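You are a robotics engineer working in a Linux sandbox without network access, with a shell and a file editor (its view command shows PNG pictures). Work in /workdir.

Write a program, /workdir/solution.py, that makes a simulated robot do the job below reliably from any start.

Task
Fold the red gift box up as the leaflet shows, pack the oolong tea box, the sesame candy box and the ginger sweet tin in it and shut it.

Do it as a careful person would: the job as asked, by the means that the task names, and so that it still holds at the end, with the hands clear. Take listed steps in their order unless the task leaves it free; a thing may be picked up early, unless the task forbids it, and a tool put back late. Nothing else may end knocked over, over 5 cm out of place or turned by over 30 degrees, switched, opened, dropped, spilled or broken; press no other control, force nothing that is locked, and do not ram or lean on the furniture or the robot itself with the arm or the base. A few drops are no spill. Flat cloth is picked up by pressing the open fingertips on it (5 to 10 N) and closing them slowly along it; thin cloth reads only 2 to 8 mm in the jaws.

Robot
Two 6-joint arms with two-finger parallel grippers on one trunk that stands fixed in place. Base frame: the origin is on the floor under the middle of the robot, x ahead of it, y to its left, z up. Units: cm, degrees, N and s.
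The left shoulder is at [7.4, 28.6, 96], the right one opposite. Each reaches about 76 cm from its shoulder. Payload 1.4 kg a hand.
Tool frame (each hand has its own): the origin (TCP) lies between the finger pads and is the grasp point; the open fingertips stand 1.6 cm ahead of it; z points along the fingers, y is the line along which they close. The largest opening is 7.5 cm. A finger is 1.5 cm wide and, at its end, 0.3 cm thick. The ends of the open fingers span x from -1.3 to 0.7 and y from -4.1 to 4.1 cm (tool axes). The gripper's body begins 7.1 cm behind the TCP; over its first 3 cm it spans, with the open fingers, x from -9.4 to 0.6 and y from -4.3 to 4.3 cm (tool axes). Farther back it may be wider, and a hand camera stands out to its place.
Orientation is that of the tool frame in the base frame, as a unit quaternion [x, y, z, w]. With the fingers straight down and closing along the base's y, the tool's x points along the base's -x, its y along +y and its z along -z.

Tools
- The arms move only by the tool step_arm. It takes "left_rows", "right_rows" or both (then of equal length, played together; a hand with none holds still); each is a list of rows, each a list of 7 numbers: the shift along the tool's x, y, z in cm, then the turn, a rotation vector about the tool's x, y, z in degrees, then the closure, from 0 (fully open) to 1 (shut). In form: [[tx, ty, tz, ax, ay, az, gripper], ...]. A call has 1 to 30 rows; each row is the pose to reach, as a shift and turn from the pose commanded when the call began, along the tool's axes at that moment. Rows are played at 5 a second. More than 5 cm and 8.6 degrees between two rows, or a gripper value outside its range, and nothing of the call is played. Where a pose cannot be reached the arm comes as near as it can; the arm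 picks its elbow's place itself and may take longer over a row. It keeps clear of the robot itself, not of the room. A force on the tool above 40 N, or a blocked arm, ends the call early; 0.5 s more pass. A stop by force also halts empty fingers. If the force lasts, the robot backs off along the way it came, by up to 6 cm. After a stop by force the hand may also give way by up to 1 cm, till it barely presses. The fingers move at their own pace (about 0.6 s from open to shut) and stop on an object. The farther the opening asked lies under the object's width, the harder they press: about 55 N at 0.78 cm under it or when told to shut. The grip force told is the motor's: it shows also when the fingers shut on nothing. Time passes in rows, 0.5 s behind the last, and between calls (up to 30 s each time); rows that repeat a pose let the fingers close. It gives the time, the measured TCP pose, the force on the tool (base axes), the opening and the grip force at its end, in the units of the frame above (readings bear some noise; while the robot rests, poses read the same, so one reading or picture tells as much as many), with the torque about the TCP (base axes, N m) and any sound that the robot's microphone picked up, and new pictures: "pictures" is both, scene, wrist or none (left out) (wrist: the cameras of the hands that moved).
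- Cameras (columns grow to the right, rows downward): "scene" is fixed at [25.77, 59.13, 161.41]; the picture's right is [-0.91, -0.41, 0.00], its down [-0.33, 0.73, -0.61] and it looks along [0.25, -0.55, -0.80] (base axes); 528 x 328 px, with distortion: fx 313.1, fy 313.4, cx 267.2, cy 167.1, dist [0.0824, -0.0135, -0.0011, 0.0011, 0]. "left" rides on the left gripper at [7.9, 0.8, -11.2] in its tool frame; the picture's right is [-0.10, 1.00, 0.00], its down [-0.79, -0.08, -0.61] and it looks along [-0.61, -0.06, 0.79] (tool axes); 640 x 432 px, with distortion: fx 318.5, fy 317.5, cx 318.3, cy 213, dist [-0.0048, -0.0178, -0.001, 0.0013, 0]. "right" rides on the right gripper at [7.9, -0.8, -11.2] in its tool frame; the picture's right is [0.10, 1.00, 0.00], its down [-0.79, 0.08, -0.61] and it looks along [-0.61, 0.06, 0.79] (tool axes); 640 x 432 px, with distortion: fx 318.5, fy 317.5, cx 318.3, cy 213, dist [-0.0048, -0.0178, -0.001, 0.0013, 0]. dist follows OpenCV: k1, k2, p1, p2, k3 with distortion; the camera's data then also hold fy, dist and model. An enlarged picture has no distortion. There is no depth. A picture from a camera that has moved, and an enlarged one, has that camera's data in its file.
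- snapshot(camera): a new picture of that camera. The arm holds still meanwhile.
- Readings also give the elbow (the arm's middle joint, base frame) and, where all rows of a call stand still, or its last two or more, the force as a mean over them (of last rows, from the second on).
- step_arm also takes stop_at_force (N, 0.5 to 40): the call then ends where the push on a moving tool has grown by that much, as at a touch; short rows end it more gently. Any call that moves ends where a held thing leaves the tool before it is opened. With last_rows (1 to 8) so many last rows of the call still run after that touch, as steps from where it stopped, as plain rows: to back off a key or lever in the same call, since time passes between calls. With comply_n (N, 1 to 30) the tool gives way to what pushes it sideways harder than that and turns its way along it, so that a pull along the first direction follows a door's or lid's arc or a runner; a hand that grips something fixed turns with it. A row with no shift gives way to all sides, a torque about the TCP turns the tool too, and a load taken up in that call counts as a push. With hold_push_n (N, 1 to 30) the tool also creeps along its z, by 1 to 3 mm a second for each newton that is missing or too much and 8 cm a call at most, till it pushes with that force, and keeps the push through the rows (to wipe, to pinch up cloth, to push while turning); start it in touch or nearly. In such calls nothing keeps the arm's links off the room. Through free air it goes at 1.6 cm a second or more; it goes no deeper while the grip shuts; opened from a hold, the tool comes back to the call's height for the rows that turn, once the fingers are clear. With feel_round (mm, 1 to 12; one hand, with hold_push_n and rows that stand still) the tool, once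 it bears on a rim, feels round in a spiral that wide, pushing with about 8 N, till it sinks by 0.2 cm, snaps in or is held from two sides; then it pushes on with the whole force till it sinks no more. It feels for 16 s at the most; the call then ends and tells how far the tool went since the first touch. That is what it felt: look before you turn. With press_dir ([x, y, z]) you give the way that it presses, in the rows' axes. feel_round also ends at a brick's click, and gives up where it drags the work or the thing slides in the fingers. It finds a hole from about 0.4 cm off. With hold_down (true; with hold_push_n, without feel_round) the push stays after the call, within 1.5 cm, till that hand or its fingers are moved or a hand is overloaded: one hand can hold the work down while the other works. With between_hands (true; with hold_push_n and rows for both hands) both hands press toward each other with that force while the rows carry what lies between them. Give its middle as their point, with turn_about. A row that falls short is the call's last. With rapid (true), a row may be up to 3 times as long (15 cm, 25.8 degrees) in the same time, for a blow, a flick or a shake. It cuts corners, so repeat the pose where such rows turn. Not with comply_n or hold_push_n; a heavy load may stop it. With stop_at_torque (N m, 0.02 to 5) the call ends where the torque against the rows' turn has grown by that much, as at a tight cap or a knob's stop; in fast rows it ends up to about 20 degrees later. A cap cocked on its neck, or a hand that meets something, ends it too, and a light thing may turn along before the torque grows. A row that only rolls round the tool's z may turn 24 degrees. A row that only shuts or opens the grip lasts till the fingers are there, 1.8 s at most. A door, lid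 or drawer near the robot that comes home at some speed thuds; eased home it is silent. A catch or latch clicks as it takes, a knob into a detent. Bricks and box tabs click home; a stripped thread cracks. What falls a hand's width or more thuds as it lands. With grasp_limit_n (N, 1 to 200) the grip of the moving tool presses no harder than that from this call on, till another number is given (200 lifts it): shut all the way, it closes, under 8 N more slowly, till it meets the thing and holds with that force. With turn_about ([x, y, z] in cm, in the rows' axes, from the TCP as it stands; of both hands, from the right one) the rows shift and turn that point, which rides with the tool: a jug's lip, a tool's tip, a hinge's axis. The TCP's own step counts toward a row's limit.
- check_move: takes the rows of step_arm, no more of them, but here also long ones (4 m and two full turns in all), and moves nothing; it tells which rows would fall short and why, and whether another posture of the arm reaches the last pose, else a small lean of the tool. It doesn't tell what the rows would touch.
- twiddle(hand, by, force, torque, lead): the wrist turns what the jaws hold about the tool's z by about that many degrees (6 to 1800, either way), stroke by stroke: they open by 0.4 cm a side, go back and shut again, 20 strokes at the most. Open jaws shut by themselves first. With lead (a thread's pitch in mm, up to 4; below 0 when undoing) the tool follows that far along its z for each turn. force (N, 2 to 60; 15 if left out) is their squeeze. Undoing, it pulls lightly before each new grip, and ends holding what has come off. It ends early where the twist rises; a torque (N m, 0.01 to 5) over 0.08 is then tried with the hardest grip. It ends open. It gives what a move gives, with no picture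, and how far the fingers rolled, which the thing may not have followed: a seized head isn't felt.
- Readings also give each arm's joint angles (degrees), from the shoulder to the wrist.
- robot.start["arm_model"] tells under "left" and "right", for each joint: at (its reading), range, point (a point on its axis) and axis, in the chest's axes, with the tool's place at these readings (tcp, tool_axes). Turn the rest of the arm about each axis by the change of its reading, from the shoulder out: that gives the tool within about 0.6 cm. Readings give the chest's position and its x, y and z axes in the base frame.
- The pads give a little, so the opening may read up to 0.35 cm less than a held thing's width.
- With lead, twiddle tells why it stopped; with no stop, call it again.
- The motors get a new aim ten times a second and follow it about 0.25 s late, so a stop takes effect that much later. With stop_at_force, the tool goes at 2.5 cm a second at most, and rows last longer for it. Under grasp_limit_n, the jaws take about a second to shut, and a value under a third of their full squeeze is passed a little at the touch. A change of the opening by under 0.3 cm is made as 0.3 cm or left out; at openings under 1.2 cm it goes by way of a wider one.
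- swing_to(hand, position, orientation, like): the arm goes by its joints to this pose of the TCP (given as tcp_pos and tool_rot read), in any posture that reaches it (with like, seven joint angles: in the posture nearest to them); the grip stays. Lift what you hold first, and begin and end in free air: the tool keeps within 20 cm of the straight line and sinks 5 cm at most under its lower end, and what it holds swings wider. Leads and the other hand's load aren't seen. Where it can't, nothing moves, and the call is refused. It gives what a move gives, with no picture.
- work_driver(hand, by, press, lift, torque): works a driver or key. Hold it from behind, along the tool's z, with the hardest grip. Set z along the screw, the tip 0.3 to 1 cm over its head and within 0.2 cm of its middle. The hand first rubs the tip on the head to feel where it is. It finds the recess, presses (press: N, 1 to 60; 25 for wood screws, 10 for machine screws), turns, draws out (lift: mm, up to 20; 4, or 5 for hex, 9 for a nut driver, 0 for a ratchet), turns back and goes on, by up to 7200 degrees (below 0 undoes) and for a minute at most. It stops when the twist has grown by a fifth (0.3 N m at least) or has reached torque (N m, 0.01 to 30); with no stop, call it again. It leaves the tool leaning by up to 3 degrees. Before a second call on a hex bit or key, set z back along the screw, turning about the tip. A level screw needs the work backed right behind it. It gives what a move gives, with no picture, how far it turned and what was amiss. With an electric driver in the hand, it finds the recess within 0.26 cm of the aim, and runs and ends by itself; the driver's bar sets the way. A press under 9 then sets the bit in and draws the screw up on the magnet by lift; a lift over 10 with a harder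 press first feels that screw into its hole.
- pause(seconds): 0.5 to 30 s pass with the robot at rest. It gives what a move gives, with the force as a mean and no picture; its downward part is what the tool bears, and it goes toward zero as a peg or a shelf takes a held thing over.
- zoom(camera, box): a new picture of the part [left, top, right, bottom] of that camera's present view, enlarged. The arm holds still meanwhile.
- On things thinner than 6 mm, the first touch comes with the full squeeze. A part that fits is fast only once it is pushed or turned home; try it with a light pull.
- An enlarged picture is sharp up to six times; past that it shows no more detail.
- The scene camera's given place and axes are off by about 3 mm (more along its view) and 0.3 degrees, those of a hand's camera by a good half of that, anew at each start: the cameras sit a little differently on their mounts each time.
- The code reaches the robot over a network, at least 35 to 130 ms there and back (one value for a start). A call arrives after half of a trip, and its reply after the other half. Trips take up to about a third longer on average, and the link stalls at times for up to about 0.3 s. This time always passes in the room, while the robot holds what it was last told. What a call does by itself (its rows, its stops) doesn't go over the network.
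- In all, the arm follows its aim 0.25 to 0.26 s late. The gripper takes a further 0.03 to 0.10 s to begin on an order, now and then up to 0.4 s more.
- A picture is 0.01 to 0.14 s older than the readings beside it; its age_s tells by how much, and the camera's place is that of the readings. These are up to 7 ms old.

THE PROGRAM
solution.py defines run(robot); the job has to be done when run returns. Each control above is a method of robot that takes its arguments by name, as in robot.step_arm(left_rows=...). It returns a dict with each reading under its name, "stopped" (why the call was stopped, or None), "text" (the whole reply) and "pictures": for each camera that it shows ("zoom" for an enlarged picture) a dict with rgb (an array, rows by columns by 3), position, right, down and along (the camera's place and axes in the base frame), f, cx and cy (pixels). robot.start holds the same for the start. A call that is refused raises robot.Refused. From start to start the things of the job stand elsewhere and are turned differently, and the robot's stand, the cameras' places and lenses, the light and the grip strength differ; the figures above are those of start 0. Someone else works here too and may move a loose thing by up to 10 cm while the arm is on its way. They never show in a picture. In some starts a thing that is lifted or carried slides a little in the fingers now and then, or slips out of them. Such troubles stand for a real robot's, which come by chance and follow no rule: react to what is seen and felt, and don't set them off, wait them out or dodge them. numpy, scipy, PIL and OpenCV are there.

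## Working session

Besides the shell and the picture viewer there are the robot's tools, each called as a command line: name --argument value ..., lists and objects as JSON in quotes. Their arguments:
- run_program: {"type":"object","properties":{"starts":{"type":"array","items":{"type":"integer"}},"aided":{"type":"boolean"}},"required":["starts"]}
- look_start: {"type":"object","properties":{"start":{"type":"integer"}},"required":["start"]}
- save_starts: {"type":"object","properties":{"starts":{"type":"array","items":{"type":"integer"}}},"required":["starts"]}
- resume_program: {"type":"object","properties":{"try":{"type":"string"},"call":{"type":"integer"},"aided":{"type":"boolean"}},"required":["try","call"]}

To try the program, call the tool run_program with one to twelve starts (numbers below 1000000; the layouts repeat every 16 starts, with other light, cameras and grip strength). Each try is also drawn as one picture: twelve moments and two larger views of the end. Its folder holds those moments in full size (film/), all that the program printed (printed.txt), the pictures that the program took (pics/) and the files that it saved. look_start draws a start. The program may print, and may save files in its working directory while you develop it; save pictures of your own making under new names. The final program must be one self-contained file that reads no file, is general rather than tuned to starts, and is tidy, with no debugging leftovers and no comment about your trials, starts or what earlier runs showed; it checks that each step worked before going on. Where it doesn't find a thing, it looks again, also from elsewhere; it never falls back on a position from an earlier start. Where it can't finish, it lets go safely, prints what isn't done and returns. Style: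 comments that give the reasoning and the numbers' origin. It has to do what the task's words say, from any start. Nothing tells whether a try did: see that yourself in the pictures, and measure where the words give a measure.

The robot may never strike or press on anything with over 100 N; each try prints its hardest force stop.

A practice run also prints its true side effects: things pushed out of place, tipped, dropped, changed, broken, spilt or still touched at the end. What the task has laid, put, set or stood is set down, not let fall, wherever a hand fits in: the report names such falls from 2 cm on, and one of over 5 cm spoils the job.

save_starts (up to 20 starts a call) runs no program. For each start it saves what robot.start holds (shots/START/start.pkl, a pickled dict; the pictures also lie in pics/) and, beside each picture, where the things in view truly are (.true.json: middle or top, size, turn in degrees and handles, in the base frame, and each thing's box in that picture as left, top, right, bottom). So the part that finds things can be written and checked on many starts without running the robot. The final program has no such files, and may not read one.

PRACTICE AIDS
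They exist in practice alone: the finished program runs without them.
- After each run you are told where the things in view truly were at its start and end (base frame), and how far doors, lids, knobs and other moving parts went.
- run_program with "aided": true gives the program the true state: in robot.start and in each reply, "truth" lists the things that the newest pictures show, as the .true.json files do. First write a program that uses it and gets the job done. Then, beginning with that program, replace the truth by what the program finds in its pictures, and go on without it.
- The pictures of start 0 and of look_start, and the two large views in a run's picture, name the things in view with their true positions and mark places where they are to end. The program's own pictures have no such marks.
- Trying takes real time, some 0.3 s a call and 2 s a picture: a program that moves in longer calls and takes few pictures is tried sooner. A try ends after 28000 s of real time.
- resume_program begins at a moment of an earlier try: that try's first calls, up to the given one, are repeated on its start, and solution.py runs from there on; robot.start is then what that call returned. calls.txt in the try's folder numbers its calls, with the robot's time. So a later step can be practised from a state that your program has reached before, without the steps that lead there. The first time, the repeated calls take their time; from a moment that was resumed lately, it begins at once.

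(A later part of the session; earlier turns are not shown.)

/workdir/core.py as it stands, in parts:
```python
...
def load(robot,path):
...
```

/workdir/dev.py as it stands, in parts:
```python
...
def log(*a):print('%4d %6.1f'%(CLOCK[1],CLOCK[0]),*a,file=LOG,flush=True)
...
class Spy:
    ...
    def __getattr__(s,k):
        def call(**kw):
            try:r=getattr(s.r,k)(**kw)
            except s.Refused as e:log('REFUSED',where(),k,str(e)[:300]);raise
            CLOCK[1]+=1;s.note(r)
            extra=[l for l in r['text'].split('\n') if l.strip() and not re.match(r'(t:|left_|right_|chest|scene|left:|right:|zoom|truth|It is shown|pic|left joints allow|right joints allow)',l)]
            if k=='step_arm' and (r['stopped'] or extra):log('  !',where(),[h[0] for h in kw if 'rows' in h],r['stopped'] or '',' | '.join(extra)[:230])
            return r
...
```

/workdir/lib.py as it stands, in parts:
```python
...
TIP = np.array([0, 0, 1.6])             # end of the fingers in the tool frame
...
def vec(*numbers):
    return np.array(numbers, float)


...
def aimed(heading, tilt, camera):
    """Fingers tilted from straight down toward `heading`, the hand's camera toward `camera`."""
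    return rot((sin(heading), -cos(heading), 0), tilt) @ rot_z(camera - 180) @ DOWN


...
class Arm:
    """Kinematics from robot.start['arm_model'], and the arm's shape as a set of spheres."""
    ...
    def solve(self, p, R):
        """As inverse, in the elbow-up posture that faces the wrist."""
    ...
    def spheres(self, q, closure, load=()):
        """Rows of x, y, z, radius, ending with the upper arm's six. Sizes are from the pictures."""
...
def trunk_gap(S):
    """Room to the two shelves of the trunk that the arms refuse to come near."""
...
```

```bash
cd /workdir; cat > lg.sh <<'EOF'
#!/bin/bash
# lg.sh RUN [from-step [to-step]]   X=exclude pattern
R=/workdir/runs/$1; [ -d $R ] || R=$(ls -d /workdir/runs/$1* | tail -1); echo $R
awk -v a=${2:-0} -v b=${3:-99} '/=== STEP/{s=$5} s>=a&&s<=b' $R/log.txt | grep -v "'\]  [a-z]* joints allow" | grep -v "${X:-zzzz}" | sed 's/  */ /g; s/ hits.*//; s/\[ /[/g; s/\. / /g; s/\.\]/]/g' | awk '{$2="";print}' | cut -c1-${W:-170} | head -${N:-120}
EOF
for s in 1 6 4 11; do X='learn\| go \|^ *[0-9]* *[0-9.]* *\[' N=22 ./lg.sh 075_start$s 4 4; done
```

```text
/workdir/runs/075_start1
350  === STEP 4 end_wall right real 1061
351  ! press:1112 ['l'] stops so far: 1, the hardest at 40 N
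352  ! lift_side:1538 ['r'] stops so far: 1, the hardest at 40 N
355  see lift_side:1538 [43.7 25.3 -87 ] front=90
356  ! lift_side:1539 ['r'] stops so far: 1, the hardest at 40 N
358  ! lift_side:1542 ['r'] stops so far: 1, the hardest at 40 N
360  ! lift_side:1544 ['r'] stops so far: 1, the hardest at 40 N
361  ! lift_side:1546 ['r'] stops so far: 1, the hardest at 40 N
362  ! lift_side:1546 ['r'] stops so far: 1, the hardest at 40 N
363  ! lift_side:1546 ['r'] stops so far: 1, the hardest at 40 N
364  ! lift_side:1546 ['r'] stops so far: 1, the hardest at 40 N
365  ! lift_side:1546 ['r'] stops so far: 1, the hardest at 40 N
366  ! lift_side:1546 ['r'] stops so far: 1, the hardest at 40 N
367  ! lift_side:1546 ['r'] stops so far: 1, the hardest at 40 N
368  ! lift_side:1546 ['r'] stops so far: 1, the hardest at 40 N
369  ! lift_side:1546 ['r'] stops so far: 1, the hardest at 40 N
370  ! lift_side:1546 ['r'] stops so far: 1, the hardest at 40 N
371  ! lift_side:1546 ['r'] stops so far: 1, the hardest at 40 N
373  ! lift_side:1549 ['r'] stops so far: 1, the hardest at 40 N
376  see lift_side:1550 [43.7 25.7 -86 ] Router=-0 Rwalltop=1 Rinner=49
377  ! stand_back_wall:1562 ['r'] stops so far: 1, the hardest at 40 N
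380  see stand_back_wall:1562 [43.7 25.7 -86 ]
/workdir/runs/075_start6
324  === STEP 4 end_wall right real 983
329  see lift_side:1538 [44.3 22.9 -88 ]
350  see lift_side:1550 [44.2 23.6 -86 ] Router=-0 Rwalltop=1 Rinner=50
354  see stand_back_wall:1562 [44.2 23.6 -86 ]
363  see stand_back_wall:1567 [44.2 23.6 -86 ] back=92 lid=12
368  see roll_side:1601 [44.2 23.6 -86 ]
376  Router=7 Rinner=59 [44.2 23.6 -86 ] 0
379  Router=11 Rwalltop=6 Rinner=73 [44.2 23.6 -86 ] 0
382  Router=11 Rwalltop=10 Rinner=96 [44.2 23.6 -86 ] 0
385  Rinner=54 [44.2 23.6 -86 ] 0
388  Rinner=54 [44.2 23.6 -86 ] 0
390  Rinner=54 [44.2 23.6 -86 ] 0
392  Rinner=54 [44.2 23.6 -86 ] 0
395  Rinner=54 [44.2 23.6 -86 ] 0
398  Rinner=54 [44.2 23.6 -86 ] 0
401  see roll_side:1610 [44.2 23.6 -86 ] Router=0 Rwalltop=-0 Rinner=54
405  see end_wall:1691 [44.2 23.6 -86 ] Router=35~ Rwalltop=22~ Rinner=65~
407  Router=0 Rwalltop=-0 Rinner=54 [44.2 23.6 -86 ] 0
410  see roll_side:1601 [44.2 23.6 -86 ] Router=0 Rwalltop=-0 Rinner=54
436  see roll_side:1610 [44.2 23.6 -86 ] Router=0 Rwalltop=-0 Rinner=54
440  see end_wall:1691 [44.2 23.6 -86 ] Router=35~ Rwalltop=22~ Rinner=65~
442  Router=0 Rwalltop=-0 Rinner=54 [44.2 23.6 -86 ] 0
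/workdir/runs/075_start4
410  === STEP 4 end_wall right real 1085
411  ! press:1112 ['l'] stops so far: 1, the hardest at 40 N
412  ! lift_side:1538 ['r'] stops so far: 1, the hardest at 40 N
415  see lift_side:1538 [43.6 21.1 -88 ]
416  ! lift_side:1539 ['r'] stops so far: 1, the hardest at 40 N
418  ! lift_side:1542 ['r'] stops so far: 1, the hardest at 40 N
420  ! lift_side:1544 ['r'] stops so far: 1, the hardest at 40 N
421  ! lift_side:1546 ['r'] stops so far: 1, the hardest at 40 N
422  ! lift_side:1546 ['r'] stops so far: 1, the hardest at 40 N
423  ! lift_side:1546 ['r'] stops so far: 1, the hardest at 40 N
424  ! lift_side:1546 ['r'] stops so far: 1, the hardest at 40 N
425  ! lift_side:1546 ['r'] stops so far: 1, the hardest at 40 N
426  ! lift_side:1546 ['r'] stops so far: 1, the hardest at 40 N
427  ! lift_side:1546 ['r'] stops so far: 1, the hardest at 40 N
428  ! lift_side:1546 ['r'] stops so far: 1, the hardest at 40 N
429  ! lift_side:1546 ['r'] stops so far: 1, the hardest at 40 N
430  ! lift_side:1546 ['r'] stops so far: 1, the hardest at 40 N
431  ! lift_side:1546 ['r'] stops so far: 1, the hardest at 40 N
433  ! lift_side:1549 ['r'] stops so far: 1, the hardest at 40 N
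436  see lift_side:1550 [43.6 21.8 -87 ] Router=0 Rwalltop=-1 Rinner=26
437  ! stand_back_wall:1562 ['r'] stops so far: 1, the hardest at 40 N
440  see stand_back_wall:1562 [43.6 21.7 -87 ]
/workdir/runs/075_start11
371  === STEP 4 end_wall right real 1098
372  ! press:1112 ['l'] stops so far: 1, the hardest at 40 N
373  ! lift_side:1538 ['r'] stops so far: 1, the hardest at 40 N
376  see lift_side:1538 [42.9 24.6 -87 ]
377  ! lift_side:1539 ['r'] stops so far: 1, the hardest at 40 N
379  ! lift_side:1542 ['r'] stops so far: 1, the hardest at 40 N
381  ! lift_side:1544 ['r'] stops so far: 1, the hardest at 40 N
382  ! lift_side:1546 ['r'] stops so far: 1, the hardest at 40 N
383  ! lift_side:1546 ['r'] stops so far: 1, the hardest at 40 N
384  ! lift_side:1546 ['r'] stops so far: 1, the hardest at 40 N
385  ! lift_side:1546 ['r'] stops so far: 1, the hardest at 40 N
386  ! lift_side:1546 ['r'] stops so far: 1, the hardest at 40 N
387  ! lift_side:1546 ['r'] stops so far: 1, the hardest at 40 N
388  ! lift_side:1546 ['r'] stops so far: 1, the hardest at 40 N
389  ! lift_side:1546 ['r'] stops so far: 1, the hardest at 40 N
390  ! lift_side:1546 ['r'] stops so far: 1, the hardest at 40 N
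391  ! lift_side:1546 ['r'] stops so far: 1, the hardest at 40 N
392  ! lift_side:1546 ['r'] stops so far: 1, the hardest at 40 N
394  ! lift_side:1549 ['r'] stops so far: 1, the hardest at 40 N
397  see lift_side:1550 [43 24.7 -86 ] Router=20 Rwalltop=6 Rinner=1
398  ! stand_back_wall:1562 ['r'] stops so far: 1, the hardest at 40 N
401  see stand_back_wall:1562 [43 24.7 -86 ]
```

```bash
cd /workdir; X='learn' N=50 ./lg.sh 075_start0 2 2; X='learn\| go ' N=30 ./lg.sh 075_start15 2 3
```

```text
/workdir/runs/075_start0
126  === STEP 2 back_wall real 327
130  see hold_floor:1282 [45.4 12.6 -1 ]
145  see lift_lid:1318 [45.4 12.6 -2 ] front=87 back=-0 lid=7 tuckflap=1
169  see turn_page:1359 [45.2 12.9 -1 ] back=44 lid=11 tuckflap=5
172  go fold_back:1371 l tip [-7.2 17.5 5.2] goal [-6.5 18 6.1] F [-0.2 0.4 1 ] w 0.00
173  [45.2 12.9 -1 ] 0
174  go fold_back:1372 r tip [-5.1 -10.1 3.2] goal [-5.4 -9.2 3.9] F [-1.7 -1.5 0.6] w 0.00
175  [45.2 12.9 -1 ] 0
178  see fold_back:1372 [45.2 12.9 -1 ]
180  go fold_back:1374 r tip [-5.2 -8.1 1.6] goal [-5 -8 1.5] F [0 -1 1.1] w 0.00
181  [45.2 12.9 -1 ] 0
182  go fold_back:1374 r tip [-5.1 -7.4 0.5] goal [-5 -7.3 0.6] F [-0.9 -1.2 1.8] w 0.00
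183  go fold_back:1375 r tip [-5.4 -7.7 -0.4] goal [-5 -7.2 0 ] F [-1.4 -2.9 14.2] w 0.00
184  [45.2 12.9 -1 ] 0
185  go fold_back:1376 l tip [-4.8 11.6 2.7] goal [-5 11.3 2.5] F [1.1 1.2 -0.1] w 0.00
186  go fold_back:1379 l tip [-5.3 11 4.2] goal [-5 11.2 4.1] F [2 0.8 -2 ] w 0.00
187  [45.2 12.9 -1 ] 0
188  go fold_back:1379 l tip [-5.3 10.2 4.8] goal [-5 10.5 4.7] F [2.6 2.1 -1.4] w 0.00
189  go fold_back:1379 l tip [-5.1 9.6 5 ] goal [-5 9.7 5 ] F [2.5 3.3 -1.8] w 0.00
190  back=48 [45.4 11.8 2 ] 0
191  go fold_back:1379 l tip [-4.8 8.7 5.6] goal [-5 8.9 5.2] F [1.4 3.6 0.1] w 0.00
192  go fold_back:1379 l tip [-4.8 8 6 ] goal [-5 8.1 5.2] F [1.4 5.5 2.8] w 0.00
193  back=60 [45.5 11.7 1 ] 1
194  go fold_back:1379 l tip [-5.5 7 4.3] goal [-5 7.2 5.2] F [1 2 -1.2] w 0.00
195  go fold_back:1379 l tip [-5.3 6.4 4.5] goal [-5 6.4 4.9] F [-0.1 1.2 0.1] w 0.00
196  back=60 [45.3 11.7 2 ] 3
197  go fold_back:1379 l tip [-5.2 5.8 4.4] goal [-5 5.7 4.8] F [3.6 1.8 -1.2] w 0.00
198  go fold_back:1379 l tip [-5 5.3 4.4] goal [-5 4.9 4.7] F [0.8 1.5 -0.1] w 0.00
199  back=68 [45.4 11.6 1 ] 5
200  go fold_back:1379 l tip [-5.1 4.8 4 ] goal [-5 4 4.4] F [-0.9 2.4 -0.8] w 0.00
201  go fold_back:1379 l tip [-5 4.6 3.6] goal [-5 3.3 4.1] F [0.8 4.7 -0.2] w 0.00
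202  back=78 [45.5 11.6 1 ] 3
207  see overfold_wall:1237 [44.4 12.3 9 ] back=86 Lbackear=0 Rbackear=0
209  go fold_back:1382 l tip [-5.3 14.5 9.7] goal [-5 14.7 10.1] F [-0.3 -0.6 -1.2] w 0.00
210  back=48 lid=10 Rfrontear=-22 [44.8 11.8 8 ] 1
211  go fold_back:1384 r tip [-5 -12 5.8] goal [-5 -12 6] F [-1 0.5 -1 ] w 0.00
212  back=48 lid=10 Rfrontear=-22 [44.8 11.7 8 ] 0
215  see fold_back:1385 [44.8 11.7 8 ] back=48 lid=10 Lbackear=0 Rbackear=0 Rfrontear=-22
216  go fold_back:1371 l tip [-7.2 17.1 5.8] goal [-7 16.9 6.3] F [-0.4 -0.8 1 ] w 0.00
217  back=44 [44.8 11.7 8 ] 0
218  go fold_back:1372 r tip [-4.9 -10.1 3.3] goal [-5.2 -9.5 3.3] F [-0.3 0.3 0.3] w 0.00
221  see fold_back:1372 [44.8 11.7 8 ] back=44
223  go fold_back:1374 r tip [-5.1 -8.3 1.6] goal [-5 -8 1.5] F [-2.1 -0.4 0.8] w 0.00
224  [44.8 11.7 8 ] 0
225  go fold_back:1374 r tip [-5 -7.3 0.6] goal [-5 -7.3 0.6] F [-2 -0.2 1.7] w 0.00
226  go fold_back:1375 r tip [-5.3 -7.5 -0.5] goal [-5 -7.2 0 ] F [-2.3 -3.1 16.3] w 0.00
227  [44.8 11.7 8 ] 0
228  go fold_back:1376 l tip [-5 11.3 3.1] goal [-5 11.1 2.8] F [-0.5 1.3 0.1] w 0.00
229  go fold_back:1379 l tip [-5.2 10.7 4.4] goal [-5 10.9 4.4] F [-0.1 0.5 0.1] w 0.00
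230  [44.8 11.6 8 ] 0
/workdir/runs/075_start15
124  === STEP 2 back_wall real 362
128  see hold_floor:1282 [46 15.7 2 ]
143  see lift_lid:1318 [46 15.8 2 ] front=90 back=-0 lid=7 tuckflap=1
167  see turn_page:1359 [45.7 16.5 3 ] front=86 back=49 lid=10 tuckflap=3
170  [45.7 16.5 3 ] 0
172  [45.7 16.5 3 ] 0
175  see fold_back:1372 [45.7 16.5 3 ]
179  [45.7 16.5 3 ] 0
181  [45.7 16.5 3 ] 0
184  [45.7 16.4 4 ] 0
187  back=59 [45.8 15.9 5 ] 2
191  back=87 [45.8 15.9 5 ] 1
194  back=102 [45.9 15.8 4 ] 0
197  back=119 [45.9 15.8 4 ] 0
202  see overfold_wall:1237 [45.5 16.1 7 ] back=141 Lbackear=-9 Rbackear=-9
207  see overfold_wall:1237 [45.5 16.1 7 ] back=146 Lbackear=-21 Rbackear=-21
212  see overfold_wall:1237 [45.5 16.1 7 ] back=151 lid=2 Lbackear=-36 Rbackear=-36
216  see overfold_wall:1241 [45.5 16.1 7 ] back=161 lid=-16 Lbackear=-74 Rbackear=-74
221  Lbackear=-44 back=101 front=83 lid=0 Rbackear=-44 [46.1 16 5 ] 0
223  Lbackear=-44 back=101 front=83 lid=0 Rbackear=-44 [46.1 16 5 ] 0
226  see fold_back:1385 [46.1 16 5 ] back=101 lid=0 Lbackear=-44 Rbackear=-44
228  === STEP 3 end_ears right real 720
228  place end_ears:1668 [44 22 -88]
233  see __init__:1071 [46.1 16 5 ]
240  see hold:1147 [44.6 23.2 -82 ] front=89 back=95 Lfrontear=-37 Rfrontear=-33
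244  see stroke:1436 [44.6 23.2 -82 ]
267  see stroke:1439 [44.5 23.2 -82 ] back=92 Rbackear=-44
271  see stroke:1452 [44.5 23.2 -82 ] back=92 Rbackear=-44
276  see stroke:1436 [44.5 23.2 -82 ] back=84
299  see stroke:1439 [44.5 23.2 -82 ] back=84 Rbackear=-44
```

```bash
cd /workdir; sed -i 's/| grep -v "${X:-zzzz}"/| grep -v "\\]  stops so far" | grep -v "${X:-zzzz}"/' lg.sh; sed -i "s/|right joints allow)/|right joints allow|stops so far)/" dev.py; X='learn\|^ *[0-9]* *[0-9.]* *\[' N=26 ./lg.sh 075_start6 4 4 | tail -21; X='learn\|^ *[0-9]* *[0-9.]* *\[' N=30 ./lg.sh 075_start1 4 4 | tail -22; grep -h "  ! " runs/075_start*/log.txt | grep -v "\]  stops so far\|joints allow" | cut -c1-250
```

```text
364  go roll_side:1601 r tip [23.1 -2.4 7.3] goal [22.8 -0.7 6.8] F [0 0.6 1.2] w 3.99
368  see roll_side:1601 [44.2 23.6 -86 ]
369  go roll_side:1602 r tip [21.7 -2.3 5.9] goal [21.6 -2.4 5.6] F [0.7 0.4 0.7] w 3.99
371  go roll_side:1602 r tip [20 -2.6 4.3] goal [19.9 -2.4 4.3] F [-0.2 -0.7 1.5] w 3.99
372  go roll_side:1602 r tip [19.3 -2.4 4.6] goal [19.3 -2.4 4.8] F [2 -4.3 0.6] w 3.99
374  go roll_side:1605 r tip [18.9 -2.3 4.8] goal [18.6 -2.5 5.5] F [-0.7 1.9 -0.8] w 3.99
375  go roll_side:1605 r tip [18 -2.4 5.8] goal [17.9 -2.5 6 ] F [0.1 0.7 -1.7] w 4.01
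376  Router=7 Rinner=59 [44.2 23.6 -86 ] 0
377  go roll_side:1605 r tip [17.3 -2.4 6.3] goal [17.1 -2.5 6.5] F [-0.6 4 -3 ] w 4.01
378  go roll_side:1605 r tip [16.6 -2.5 6.6] goal [16.2 -2.5 6.8] F [0 3 -1.1] w 4.01
379  Router=11 Rwalltop=6 Rinner=73 [44.2 23.6 -86 ] 0
380  go roll_side:1605 r tip [15.8 -2.7 6.7] goal [15.4 -2.5 7 ] F [4.7 -2.8 -0.3] w 4.01
381  go roll_side:1605 r tip [14.7 -2.6 7 ] goal [14.4 -2.5 7.2] F [2.6 0.6 -1.1] w 4.01
382  Router=11 Rwalltop=10 Rinner=96 [44.2 23.6 -86 ] 0
383  go roll_side:1605 r tip [13 -2.6 8.2] goal [13.1 -2.5 8.1] F [4.2 -3 -0.4] w 4.01
384  go roll_side:1605 r tip [10.3 -2.6 9.8] goal [11.6 -2.4 8.6] F [1.4 -1.5 -0.5] w 3.99
385  Rinner=54 [44.2 23.6 -86 ] 0
386  go roll_side:1605 r tip [9.6 -2.4 9.2] goal [10 -2.3 8.9] F [3.7 -2.2 -0.1] w 3.99
387  go roll_side:1605 r tip [8.3 -2.2 9 ] goal [8.3 -2.1 8.9] F [4.3 -3.9 -0.5] w 3.99
388  Rinner=54 [44.2 23.6 -86 ] 0
389  go roll_side:1607 r tip [10 -2 8] goal [10.3 -1.9 8.6] F [-2.3 1.7 -0.9] w 0.00
397  go roll_side:1602 r tip [20.1 -2.7 4 ] goal [19.9 -2.4 4.2] F [1.1 -2.5 1.7] w 4.00
398  go roll_side:1602 r tip [19.4 -2.3 4.6] goal [19.3 -2.4 4.7] F [1.9 -3.1 1.4] w 4.00
400  go roll_side:1605 r tip [18.8 -2.5 4.8] goal [18.7 -2.5 5.4] F [0.4 1.8 0.3] w 4.00
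401  go roll_side:1605 r tip [18.1 -2.5 5.7] goal [17.9 -2.5 6 ] F [0.9 1.7 -2 ] w 4.00
402  Router=5 Rinner=56 [43.7 25.8 -85 ] 0
403  go roll_side:1605 r tip [17.3 -2.5 6.3] goal [17.1 -2.5 6.5] F [2.6 -2.8 0.4] w 4.02
404  go roll_side:1605 r tip [16.5 -2.5 6.5] goal [16.3 -2.5 6.8] F [3.4 -1 -1.7] w 4.02
405  Router=8 Rwalltop=6 Rinner=70 [43.7 25.8 -85 ] 0
406  go roll_side:1605 r tip [15.6 -2.6 6.8] goal [15.4 -2.5 7 ] F [-0.8 3.4 -2.9] w 4.02
407  go roll_side:1605 r tip [14.7 -2.6 7 ] goal [14.4 -2.5 7.2] F [2.9 -1.6 -0.4] w 4.02
408  Router=13 Rwalltop=9 Rinner=84 [43.7 25.8 -85 ] 0
409  go roll_side:1605 r tip [13.1 -2.6 8.3] goal [13.1 -2.5 8.1] F [5 -3.8 -0.3] w 4.02
410  go roll_side:1605 r tip [11.5 -2.5 9 ] goal [11.6 -2.4 8.6] F [1.4 -0 0.4] w 4.02
411  Router=16 Rwalltop=10 Rinner=102 [43.7 25.8 -85 ] 0
412  go roll_side:1605 r tip [8.8 -2.4 9.5] goal [10 -2.3 8.9] F [4.6 -4.8 -1 ] w 4.00
413  go roll_side:1605 r tip [8 -2.2 8.9] goal [8.3 -2.1 8.9] F [6.1 -4.9 -0.4] w 4.00
414  Rinner=53 [43.7 25.8 -85 ] 0
415  go roll_side:1607 r tip [10 -2 8.1] goal [10.3 -1.9 8.6] F [-1.8 0.5 -0.7] w 0.00
416  Rinner=53 [43.7 25.8 -85 ] 0
417  go roll_side:1608 r tip [13.6 -1.2 6.9] goal [13.8 -1 7.2] F [-1.6 0.5 0.2] w 7.46
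418  Rinner=53 [43.7 25.8 -85 ] 0
419  go roll_side:1609 r tip [13.1 -0.5 7.1] goal [13.4 -0.6 6.7] F [1.5 -2.6 1.8] w 7.46
 302  365.3   ! fold_back:1371 ['l']  left hand out of reach, approached as far as the arm can: row 4 (row 4: the arm would meet the robot's body; short by 1.1 cm and 1.0 degrees)
  40   51.5   ! drag:1042 ['l', 'r'] stopped in row 7 (left hand): the force on the tool passed its limit at 40 N (the readings are from after the stop); the commanded pose is now the measured one stops so far: 1, the hardest at 40 N | stopped in row
  30   37.0   ! drag:1042 ['l', 'r'] stopped in row 7 (left hand): the force on the tool passed its limit at 40 N (the readings are from after the stop); the commanded pose is now the measured one stops so far: 1, the hardest at 40 N | stopped in row
 288  416.2   ! stroke:1438 ['r']  the left forearm leant on something, up to 8 N | stops so far: 1, the hardest at 40 N
 289  417.2   ! stroke:1438 ['r']  the left forearm leant on something, up to 13 N | stops so far: 1, the hardest at 40 N
 290  418.0   ! stroke:1438 ['r']  the left forearm leant on something, up to 15 N | stops so far: 1, the hardest at 40 N
 294  419.4   ! stroke:1451 ['r']  the left forearm leant on something, up to 15 N | stops so far: 1, the hardest at 40 N
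 298  426.8   ! stroke:1436 ['r']  the left forearm leant on something, up to 8 N | stops so far: 1, the hardest at 40 N
 454  614.8   ! click_side:1631 ['r'] stopped in row 5 (right hand): the held thing left the tool; the commanded pose is now the measured one stops so far: 1, the hardest at 40 N | stopped in row 5 (right hand): the held thing left the tool; the comm
 457  620.9   ! click_side:1631 ['r'] stopped in row 4 (right hand): the held thing left the tool; the commanded pose is now the measured one stops so far: 1, the hardest at 40 N | stopped in row 4 (right hand): the held thing left the tool; the comm
 471  653.0   ! click_side:1640 ['r'] stopped in row 6 (right hand): the force on the tool passed its limit at 58 N (the readings are from after the stop); the commanded pose is now the measured one stops so far: 2, the hardest at 58 N | stopped in r
 475  659.3   ! click_side:1648 ['r'] stopped in row 4 (right hand): the held thing left the tool; the commanded pose is now the measured one stops so far: 2, the hardest at 58 N | stopped in row 4 (right hand): the held thing left the tool; the comm
 548  714.8   ! click_side:1631 ['r'] stopped in row 4 (right hand): the held thing left the tool; the commanded pose is now the measured one stops so far: 2, the hardest at 58 N | stopped in row 4 (right hand): the held thing left the tool; the comm
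 556  732.8   ! click_side:1640 ['r'] stopped in row 5 (right hand): the force on the tool passed its limit at 42 N (the readings are from after the stop); the commanded pose is now the measured one stops so far: 3, the hardest at 58 N | stopped in r
 607  775.2   ! click_side:1631 ['r'] stopped in row 1 (right hand): the held thing left the tool; the commanded pose is now the measured one stops so far: 3, the hardest at 58 N | stopped in row 1 (right hand): the held thing left the tool; the comm
 318  408.0   ! fold_back:1371 ['l']  left hand out of reach, approached as far as the arm can: row 5 (row 5: the arm would meet the robot's body; short by 1.2 cm and 1.0 degrees)
 361  438.7   ! fold_back:1371 ['l']  left hand out of reach, approached as far as the arm can: row 3 (row 3: the arm would meet the robot's body; short by 0.6 cm and 1.0 degrees)
 374  447.1   ! fold_back:1376 ['l']  left hand out of reach, approached as far as the arm can: row 1 (row 1: the arm would meet the robot's body; short by 1.7 cm and 1.0 degrees)
 375  448.0   ! fold_back:1379 ['l']  left hand out of reach, approached as far as the arm can: row 1 (row 1: the arm would meet the robot's body; short by 1.3 cm and 1.0 degrees)
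 377  449.0   ! fold_back:1379 ['l']  left hand out of reach, approached as far as the arm can: row 1 (row 1: the arm would meet the robot's body; short by 1.4 cm and 1.0 degrees)
 378  449.8   ! fold_back:1379 ['l']  left hand out of reach, approached as far as the arm can: row 1 (row 1: the arm would meet the robot's body; short by 1.4 cm and 1.0 degrees)
 380  450.9   ! fold_back:1379 ['l']  left hand out of reach, approached as far as the arm can: row 1 (row 1: the arm would meet the robot's body; short by 1.3 cm and 1.0 degrees)
 381  451.7   ! fold_back:1379 ['l']  left hand out of reach, approached as far as the arm can: row 1 (row 1: the arm would meet the robot's body; short by 1.5 cm and 0.0 degrees)
 383  452.7   ! fold_back:1379 ['l']  left hand out of reach, approached as far as the arm can: row 1 (row 1: the arm would meet the robot's body; short by 1.5 cm and 1.0 degrees)
 384  453.6   ! fold_back:1379 ['l']  left hand out of reach, approached as far as the arm can: row 1 (row 1: the arm would meet the robot's body; short by 1.4 cm and 2.0 degrees)
 406  477.4   ! back_wall:1407 ['l']  left hand out of reach, approached as far as the arm can: row 8 (row 8: the arm would meet the robot's body; short by 0.9 cm and 4.0 degrees)
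 407  478.3   ! back_wall:1407 ['l']  left hand out of reach, approached as far as the arm can: row 1 (row 1: the arm would meet the robot's body; short by 1.5 cm and 6.0 degrees)
 408  479.1   ! back_wall:1407 ['l']  left hand out of reach, approached as far as the arm can: row 1 (row 1: the arm would meet the robot's body; short by 2.2 cm and 8.0 degrees)
 409  480.0   ! hands_off:2034 ['l']  left hand out of reach, approached as far as the arm can: row 1 (row 1: the arm would meet the robot's body; short by 0.5 cm and 0.0 degrees)
 410  481.0   ! hands_off:2035 ['l']  left hand out of reach, approached as far as the arm can: row 1 (row 1: the arm would meet the robot's body; short by 0.7 cm and 0.0 degrees)
  40   48.2   ! drag:1042 ['l', 'r'] stopped in row 5 (left hand): the force on the tool passed its limit at 40 N (the readings are from after the stop); the commanded pose is now the measured one stops so far: 1, the hardest at 40 N | stopped in row
```

```bash
cd /workdir; cat pic.py; for s in 4 1 6 11 12; do X='learn\| go \|^ *[0-9]* *[0-9.]* *\[' ./lg.sh 075_start$s 1 3 | grep "overfold\|fold_back\|fold_front\|stroke:1452\|hold:" | awk '{$2="";$4="";$5="";$6="";print}' | sed 's/overfold_wall/of/; s/Lbackear=[-0-9~]* //; s/Lfrontear=[-0-9~]* //; s/:[0-9]*//; s/  */ /g' | tr '\n' ';' ; echo; echo; done
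```

```text
"""pic.py RUN cols width t0:t1[:cam] ... | n numbers: pictures of the records with those call numbers"""
import sys,pickle,glob,os,numpy as np,cv2
def run_dir(r):return sorted(glob.glob(f'/workdir/runs/{r}*'))[-1] if not os.path.isdir(f'/workdir/runs/{r}') else f'/workdir/runs/{r}'
def records(r):
    d=run_dir(r);f=open(d+'/rec.pkl','rb');R=[]
    while f.peek(1):R.append(pickle.load(f))
    if not os.path.exists(d+'/hash.pkl'):pickle.dump({int(cv2.imread(p).sum(dtype=np.int64)):p for p in glob.glob(d+'/pics/*.png')},open(d+'/hash.pkl','wb'))
    H=pickle.load(open(d+'/hash.pkl','rb'))
    for x in R:
        x['run']=os.path.basename(d)
        for v in x['views']:v['file']=H.get(v['hash'])
    return R
def mosaic(ims,cols,w):
    h=int(w*.66);W=np.zeros((h*((len(ims)+cols-1)//cols),w*cols,3),np.uint8)
    for i,(t,im) in enumerate(ims):
        k=min(w/im.shape[1],h/im.shape[0]);im=cv2.resize(im,None,fx=k,fy=k,interpolation=cv2.INTER_AREA if k<1 else cv2.INTER_CUBIC)[:h,:w].copy();cv2.putText(im,t,(3,13),0,.45,(255,255,0),1)
        W[h*(i//cols):h*(i//cols)+im.shape[0],w*(i%cols):w*(i%cols)+im.shape[1]]=im
    cv2.imwrite('/workdir/v.png',W)
if __name__=='__main__':
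    ims=[]
    for a in sys.argv[3:]:
        if not a[0].isdigit() or '_' in a:R=records(a);continue
        n,_,k=a.partition('.');x=min(R,key=lambda x:abs(x['n']-int(n)))
        ims+=[(f"{x['run'][4:]} {x['n']}",cv2.imread(v['file'])) for i,v in enumerate(x['views']) if k=='' or i==int(k)]
    mosaic(ims,int(sys.argv[1]),int(sys.argv[2]))
197 of ] front=142 Rfrontear=-16;202 of ] front=147 Rfrontear=-28;206 of ] front=148 Rfrontear=-30;213 fold_front ] front=92 Rfrontear=-30;264 fold_back ];292 of ] tilt 1 back=137 Rbackear=-3 Rfrontear=-26;297 of ] tilt 1 back=141 Rbackear=-22~;302 of ] tilt 1 back=146 Rbackear=-22~;307 of ] tilt 1 back=147 Rbackear=-22~;312 of ] tilt 1 back=148 Rbackear=-22~;316 of ] tilt 1 back=151 lid=4 Rbackear=-40;325 fold_back ] back=94 lid=4 Rbackear=-32;339 hold ];375 stroke ] back=81 Rbackear=93;410 stroke ] Rfrontear=91;

125 of ] front=138 Rfrontear=-7;130 of ] front=142 Rfrontear=-15;135 of ] front=144 Rfrontear=-21;140 of ] front=147 Rfrontear=-28;144 of ] front=147 Rfrontear=-29;151 fold_front ] front=89 Rfrontear=-20;202 fold_back ] front=81;231 of ] back=137 Rbackear=-3;236 of ] back=140 Rbackear=-8;241 of ] back=144 Rbackear=-17;246 of ] back=147 lid=7 Rbackear=-25;251 of ] back=149 Rbackear=-30;255 of ] back=156 lid=-6 Rbackear=-58;265 fold_back ] back=98 lid=0 Rbackear=-38;279 hold ] front=87 back=94;315 stroke ] back=82 Rbackear=92;350 stroke ] Rfrontear=92;

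105 of ] front=146 Rfrontear=-25;110 of ] front=148 Rfrontear=-32;114 of ] front=157 Rfrontear=-65;122 fold_front ] front=94 Rfrontear=-39;173 fold_back ];202 of ] back=140 Rbackear=-7;207 of ] back=143 Rbackear=-15;212 of ] back=145 Rbackear=-19;217 of ] back=146 Rbackear=-22;222 of ] back=147 Rbackear=-26;227 of ] back=148 Rbackear=-28;231 of ] back=149 Rbackear=-31;240 fold_back ] back=92 lid=10 Rbackear=-17;254 hold ];288 stroke ] back=74 Rbackear=93;324 stroke ] Rfrontear=92;

128 of ] front=142 Rfrontear=-14;133 of ] front=146 Rfrontear=-24;138 of ] front=148 Rfrontear=-31;142 of ] front=158 Rfrontear=-69;150 fold_front ] front=95 Rfrontear=-39;201 fold_back ];228 of ] back=141 Rbackear=-9;233 of ] back=146 Rbackear=-21;238 of ] back=150 lid=2 Rbackear=-35;242 of ] back=160 lid=-16 Rbackear=-72;252 fold_back ] back=100 lid=-0 Rbackear=-43;266 hold ;297 stroke ] back=89 lid=1 Rbackear=3 Rfrontear=-45;330 stroke ] back=83 Rbackear=92;371 stroke ] Rfrontear=92;

129 of ] front=142 Rfrontear=-15;134 of ] front=145 Rfrontear=-24;139 of ] front=148 Rfrontear=-31;143 of ] front=157 Rfrontear=-63;151 fold_front ] front=95 Rfrontear=-39;202 fold_back ];231 of ] back=139 Rbackear=-6;236 of ] back=144 Rbackear=-16;241 of ] back=145 Rbackear=-20;246 of ] back=146 Rbackear=-23;251 of ] back=147 Rbackear=-26;256 of ] back=148 Rbackear=-29;260 of ] back=149 Rbackear=-33;269 fold_back ] back=92 lid=10 Rbackear=-20;283 hold ] back=88;317 stroke ] back=76 Rbackear=89;353 stroke ] Rfrontear=91;
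```

```bash
cd /workdir; python3 pic.py 4 420 075_start15 244 267 276 299 075_start11 274 297; ls runs/075_start15/film | head -20
```

```text
00_0s.png
01_52s.png
02_105s.png
03_186s.png
04_270s.png
05_291s.png
06_329s.png
07_373s.png
08_409s.png
09_484s.png
10_521s.png
11_557s.png
```

View /workdir/v.png

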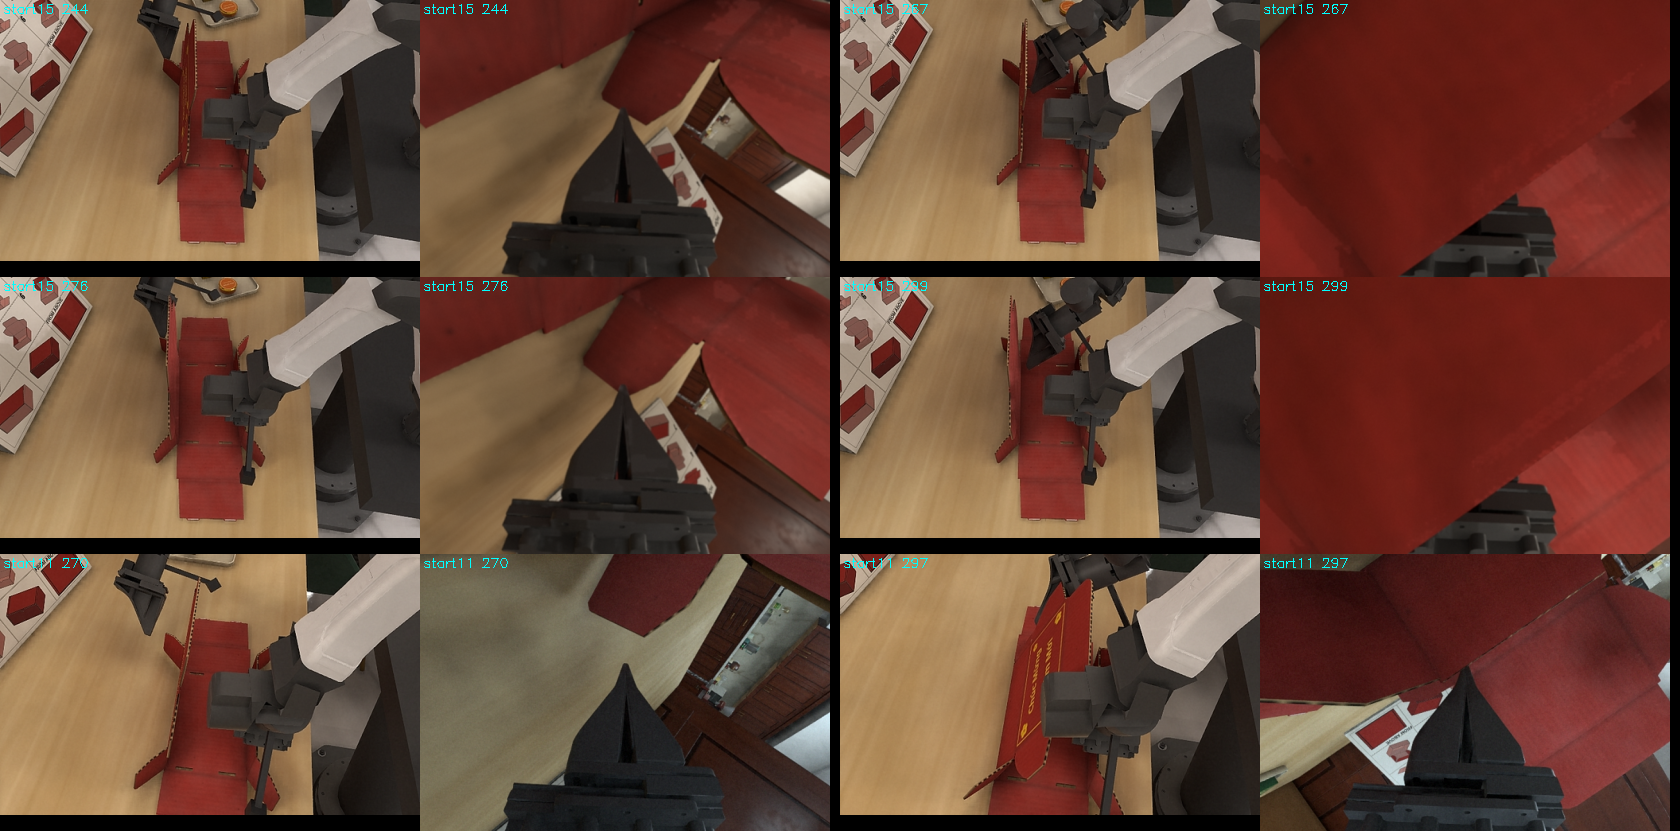

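```bash
cd /workdir; X='learn' N=34 W=200 ./lg.sh 075_start1 0 0; for s in 4 11 3; do X='learn\| go ' N=14 W=110 ./lg.sh 075_start$s 0 0; done
```

```text
/workdir/runs/075_start1
0  === STEP 0 lay_out real 0
7  blank True [32.7 17.5 -101.2] [33.3 17.7 -101 ] tray [46 -16 16] edge 16.5
7  place lay_out:1051 [42 20 -3]
8  go drag:1040 l tip [-12 10.8 4.5] goal [-12.1 11.2 4.2] F [0.3 -2.1 0.3] w 0.00 r tip [12.1 -3 4.4] goal [11.7 -3.3 3.6] F [3.7 -1.3 0.9] w 0.00
9  go drag:1041 l tip [-12 10.9 0.4] goal [-12 11 0.5] F [0.2 -0.4 4.9] w 0.00 r tip [11.9 -2.9 1.3] goal [12 -3 0.5] F [-0.2 -0.1 10.9] w 0.00
10  go drag:1042 l tip [-16.2 -7.4 0.4] goal [-16.2 -7.5 0.5] F [-1.2 3.4 3.9] w 0.00 r tip [5.9 8.7 1.6] goal [5.6 9.8 0.5] F [5 -5 8.6] w 0.00
11  go drag:1044 l tip [-16.1 -7.7 0.3] goal [-16.2 -7.5 0.5] F [-0.5 3.3 6.2] w 0.00 r tip [5.2 9.5 1.6] goal [5.3 10.8 0.5] F [5.5 -6.2 8.6] w 0.00
12  go drag:1044 l tip [-16.1 -7.8 0.3] goal [-16.3 -7.3 0.5] F [-0.9 1 5.2] w 0.00 r tip [4.9 10 1.7] goal [5.7 11 0.5] F [1.5 -3.4 7.3] w 0.00
13  go drag:1045 l tip [-16.1 -7.6 8 ] goal [-16.2 -7.5 8.3] F [-0.7 1.2 -1.3] w 0.00 r tip [5.6 9.6 7.9] goal [5.6 9.8 8.3] F [-3.5 2.6 -1.1] w 0.00
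17  blank True [34.8 21.1 -55.7] [35.4 21.3 -56 ] tray [46 -16 16] edge 16.5
18  go drag:1040 l tip [-13.9 20.8 4.4] goal [-13.9 21.3 4.3] F [-1.3 -5.5 0.1] w 0.00 r tip [-1.9 -6.9 4.7] goal [-2.2 -6.4 4.5] F [-1.8 3.3 0.5] w 0.00
19  go drag:1041 l tip [-14 20.8 0.3] goal [-14 21 0.5] F [0.7 -0.5 5.5] w 0.00 r tip [-1.9 -7.1 0.8] goal [-2 -7 0.5] F [-0.4 0.9 6.8] w 0.00
20  go drag:1042 l tip [-20.3 5.8 0 ] goal [-20.4 6.2 0.5] F [-0.6 4.3 0.5] w 0.00 r tip [9.2 -1.4 0.6] goal [9.2 -1.1 0.5] F [-1.4 -2.3 6.7] w 0.00
21  go drag:1044 l tip [-20.4 5.2 0 ] goal [-20.6 6.6 0.5] F [0.1 -0.3 0.7] w 0.00 r tip [9.4 -1.3 0.6] goal [9.1 -0.7 0.5] F [-0.6 -5.2 6.6] w 0.00
22  go drag:1044 l tip [-20.5 5.2 0 ] goal [-20.6 7.6 0.5] F [1 -1.7 0.9] w 0.00 r tip [9.3 -1.3 0.6] goal [8.9 -0.5 0.5] F [-0.5 -5.1 8.4] w 0.00
23  go drag:1045 l tip [-20.4 6 8 ] goal [-20.4 6.2 8.3] F [0.6 -1.1 -0.7] w 0.00 r tip [9.2 -1.2 7.8] goal [9.2 -1.1 8.3] F [-1.1 1.8 -0.8] w 0.00
27  blank True [40.1 19 -47.2] [40.6 19.2 -47 ] tray [46 -16 16] edge 16.5
28  go drag:1040 l tip [-12.1 19 4.4] goal [-11.8 19.1 4.1] F [-3 -4.2 -0.2] w 0.00 r tip [-3.9 -11.1 3.9] goal [-4 -10.3 4.6] F [0.6 -1.1 -1.2] w 0.00
29  go drag:1041 l tip [-12.1 18.9 0.5] goal [-12 19 0.5] F [0.2 -0.8 4.6] w 0.00 r tip [-3.8 -11.1 0.5] goal [-4 -11 0.5] F [1.3 -4.5 7.1] w 0.00
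30  go drag:1042 l tip [-20.9 7.2 0.1] goal [-21.5 6.9 0.5] F [2 4 6] w 0.00 r tip [5.5 -9.4 0.4] goal [5.1 -9.1 0.5] F [-1.1 -5 3.5] w 0.00
31  go drag:1044 l tip [-21.4 6.7 0.1] goal [-22 6.6 0.5] F [2.3 3.9 2.9] w 0.00 r tip [5.4 -9.4 0.4] goal [4.8 -8.9 0.5] F [-0.2 -3.8 4.5] w 0.00
32  go drag:1044 l tip [-21.7 6.1 0.1] goal [-22 6.8 0.5] F [3.5 2 3.6] w 0.00 r tip [5.4 -9.3 0.4] goal [4.5 -8.6 0.5] F [-0.3 -4 7.3] w 0.00
33  go drag:1045 l tip [-21.5 6.7 8.1] goal [-21.5 6.9 8.3] F [0.3 0.4 0 ] w 0.00 r tip [5.2 -9.3 7.8] goal [5.1 -9.1 8.3] F [-0.2 -1 -0.9] w 0.00
37  blank True [42.9 17.6 -34.1] [43.4 17.8 -34 ] tray [46 -16 16] edge 16.5
38  go drag:1040 l tip [-10.2 18.9 4.4] goal [-9.8 19.1 4.2] F [-3.9 -2.6 0.7] w 0.00 r tip [-6 -10.9 4.7] goal [-5.8 -10.5 4.5] F [1.1 0 0.4] w 0.00
39  go drag:1041 l tip [-10.1 19 0.4] goal [-10 19 0.5] F [-1.5 -1.2 5.1] w 0.00 r tip [-6.1 -11.2 0.6] goal [-6 -11 0.5] F [0.4 1 6.2] w 0.00
40  ! drag:1042 ['l', 'r'] stopped in row 7 (left hand): the force on the tool passed its limit at 40 N (the readings are from after the stop); the commanded pose is now the measured one stops so far:
40  go drag:1042 l tip [-20 12.7 0.1] goal [-20.7 12.2 0.5] F [0.4 0.1 -0.8] w 0.00 r tip [-2.4 -11.5 0.7] goal [-1.9 -11.5 0.5] F [-0.7 0.6 0 ] w 0.00
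48  see carry_out:2046 [43.5 18.2 -21 ]
55  blank True [43 18 -21.4] [43.5 18.2 -21 ] tray [46 -16 16] edge 16.5
55  place lay_out:1051 [43 20 -3]
56  go drag:1040 l tip [-8.4 18.9 4.4] goal [-7.7 19.1 4.2] F [-1.5 -1.2 0.2] w 0.00 r tip [-12 -11.4 4.2] goal [-11.4 -11 3.6] F [-0.3 -2.6 0.2] w 0.00
57  go drag:1041 l tip [-8.3 18.9 0.3] goal [-8 19 0.5] F [-0.6 -1 5 ] w 0.00 r tip [-11.9 -11.1 1.4] goal [-12 -11 0.5] F [-0 0.1 9 ] w 0.00
58  go drag:1042 l tip [-14.5 17.3 0.4] goal [-14.6 17.1 0.5] F [3.9 2.5 6.5] w 0.00 r tip [-9.9 -11.8 1.4] goal [-9.1 -12.7 0.5] F [-2.9 0.6 7.5] w 0.00
/workdir/runs/075_start4
0  === STEP 0 lay_out real 0
7  blank True [36.2 16 -87.2] [36.2 15.2 -87 ] tray [49 -21 100] edge 22.5
7  place lay_out:1051 [45 13 0]
17  blank True [43.2 11 -43.5] [43.2 10.5 -43 ] tray [49 -21 100] edge 22.5
27  blank True [47 9 -35.3] [47 8.5 -35 ] tray [49 -21 100] edge 22.5
37  blank True [48 8.3 -31.1] [48 7.8 -31 ] tray [49 -21 100] edge 22.5
40  ! drag:1042 ['l', 'r'] stopped in row 5 (left hand): the force on the tool passed its limit at 40 N (the r
48  see carry_out:2046 [47.7 7.7 -29 ]
55  blank True [47.8 8.2 -28.7] [47.7 7.7 -29 ] tray [49 -21 100] edge 22.5
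55  place lay_out:1051 [45 13 0]
65  blank True [48.2 7.2 -24.2] [48.2 6.7 -24 ] tray [49 -21 100] edge 22.5
75  blank True [48.3 8.6 -20.9] [48.3 8.1 -21 ] tray [49 -21 100] edge 22.5
85  blank True [47.4 10 -15.4] [47.4 9.5 -15 ] tray [49 -21 100] edge 22.5
95  blank True [46.6 11.2 -10.5] [46.6 10.7 -10 ] tray [49 -21 100] edge 22.5
/workdir/runs/075_start11
0  === STEP 0 lay_out real 0
7  blank True [45.1 5.1 -53.4] [44.5 5.3 -53 ] tray [57 -29 84] edge 27.5
7  place lay_out:1051 [45 13 0]
17  blank True [49.9 6.2 -50 ] [49.3 6.4 -50 ] tray [57 -29 84] edge 27.5
27  blank True [47.8 8.9 -25.6] [47.2 9.2 -26 ] tray [57 -29 84] edge 27.5
30  ! drag:1042 ['l', 'r'] stopped in row 7 (left hand): the force on the tool passed its limit at 40 N (the r
38  see carry_out:2046 [46.2 10.7 -13 ]
45  blank True [46.8 10.5 -13.4] [46.2 10.7 -13 ] tray [57 -29 84] edge 27.5
45  place lay_out:1051 [45 13 0]
55  blank True [45.8 12.3 -4.1] [45.1 12.5 -4 ] tray [57 -29 84] edge 27.5
/workdir/runs/075_start3
0  === STEP 0 lay_out real 0
7  blank True [49.1 13 10.2] [49.9 13.1 10 ] tray [48 -11 100] edge 20.5
7  place lay_out:1051 [44 17 -6]
17  blank True [46.9 15.4 5.2] [47.7 15.5 5 ] tray [48 -11 100] edge 20.5
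27  blank True [46.2 16.3 3.6] [47 16.3 4 ] tray [48 -11 100] edge 20.5
37  blank True [45.5 16.7 1.7] [46.3 16.8 2 ] tray [48 -11 100] edge 20.5
47  blank True [45 16.8 -0.1] [45.8 16.9 0 ] tray [48 -11 100] edge 20.5
57  blank True [44.6 16.9 -1.3] [45.4 16.9 -1 ] tray [48 -11 100] edge 20.5
67  blank True [44.3 16.9 -2.2] [45.1 17 -2 ] tray [48 -11 100] edge 20.5
```

```bash
cd /workdir; cat > t6.py <<'EOF'
import pickle
from lib import *
np.set_printoptions(precision=1,suppress=True,linewidth=200)
st=pickle.load(open('shots/1/start.pkl','rb'));A=Arm(st['arm_model']['left'],np.array(st['chest position']),'left');print(A.low,A.high)
for r in (22,24,26,28,32,36,42,48,54,60,64):
  out=[]
  for t in (-10,0,10,20,30,40):
    R=aimed(0,t,180);q,m=A.solve(vec(6+r,30,74)-R@TIP,R);out.append('%3.0f/%3.0f/%4.1f%s'%(q[2],q[3],trunk_gap(A.spheres(q,1)),'!' if m>.1 else ' '))
  print(r,*out)
EOF
python3 t6.py
```

```text
[-148.  -88.    2.  -88.    2. -118.] [173. 118. 175.  88. 178. 118.]
22 126/ 33/ 1.6  137/ 21/-0.6  148/  8/ 0.5  158/ -7/-0.2  169/-25/ 0.7  175/-51/ 1.0!
24 120/ 36/ 3.2  132/ 23/ 0.4  143/  9/ 0.5  154/ -6/-0.2  164/-24/ 1.0  174/-48/ 0.2 
26 115/ 39/ 4.9  126/ 25/ 2.3  138/ 11/ 1.0  149/ -4/-0.2  160/-22/ 1.0  169/-45/ 0.6 
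28 109/ 41/ 5.7  121/ 28/ 3.6  133/ 13/ 1.8  144/ -2/-0.2  155/-20/ 1.0  165/-42/ 0.6 
32  96/ 48/ 8.4  110/ 33/ 5.7  122/ 18/ 2.9  134/  2/ 0.2  145/-16/ 1.4  156/-37/ 2.6 
36  82/ 55/11.7   97/ 39/ 8.9  111/ 23/ 6.2  124/  6/ 3.5  136/-12/ 2.9  146/-32/ 4.4 
42  51/ 70/17.2   74/ 50/14.4   92/ 32/11.8  107/ 14/ 9.4  120/ -4/ 8.2  131/-24/ 8.3 
48  27/ 78/19.3!  37/ 68/20.2   67/ 44/17.6   87/ 24/15.4  102/  5/14.0  115/-15/13.6 
54  27/ 76/19.3!  11/ 79/16.6!  14/ 70/17.3!  60/ 37/21.4   81/ 15/19.9   96/ -5/19.3 
60   9/ 83/16.2!  13/ 69/17.0!  10/ 68/16.5!  29/ 51/19.9!  50/ 30/22.9   73/  7/24.8 
64   5/ 84/15.5!   9/ 74/16.3!  12/ 61/16.9!  11/ 57/16.6!  30/ 40/19.5!  51/ 18/22.4 
```

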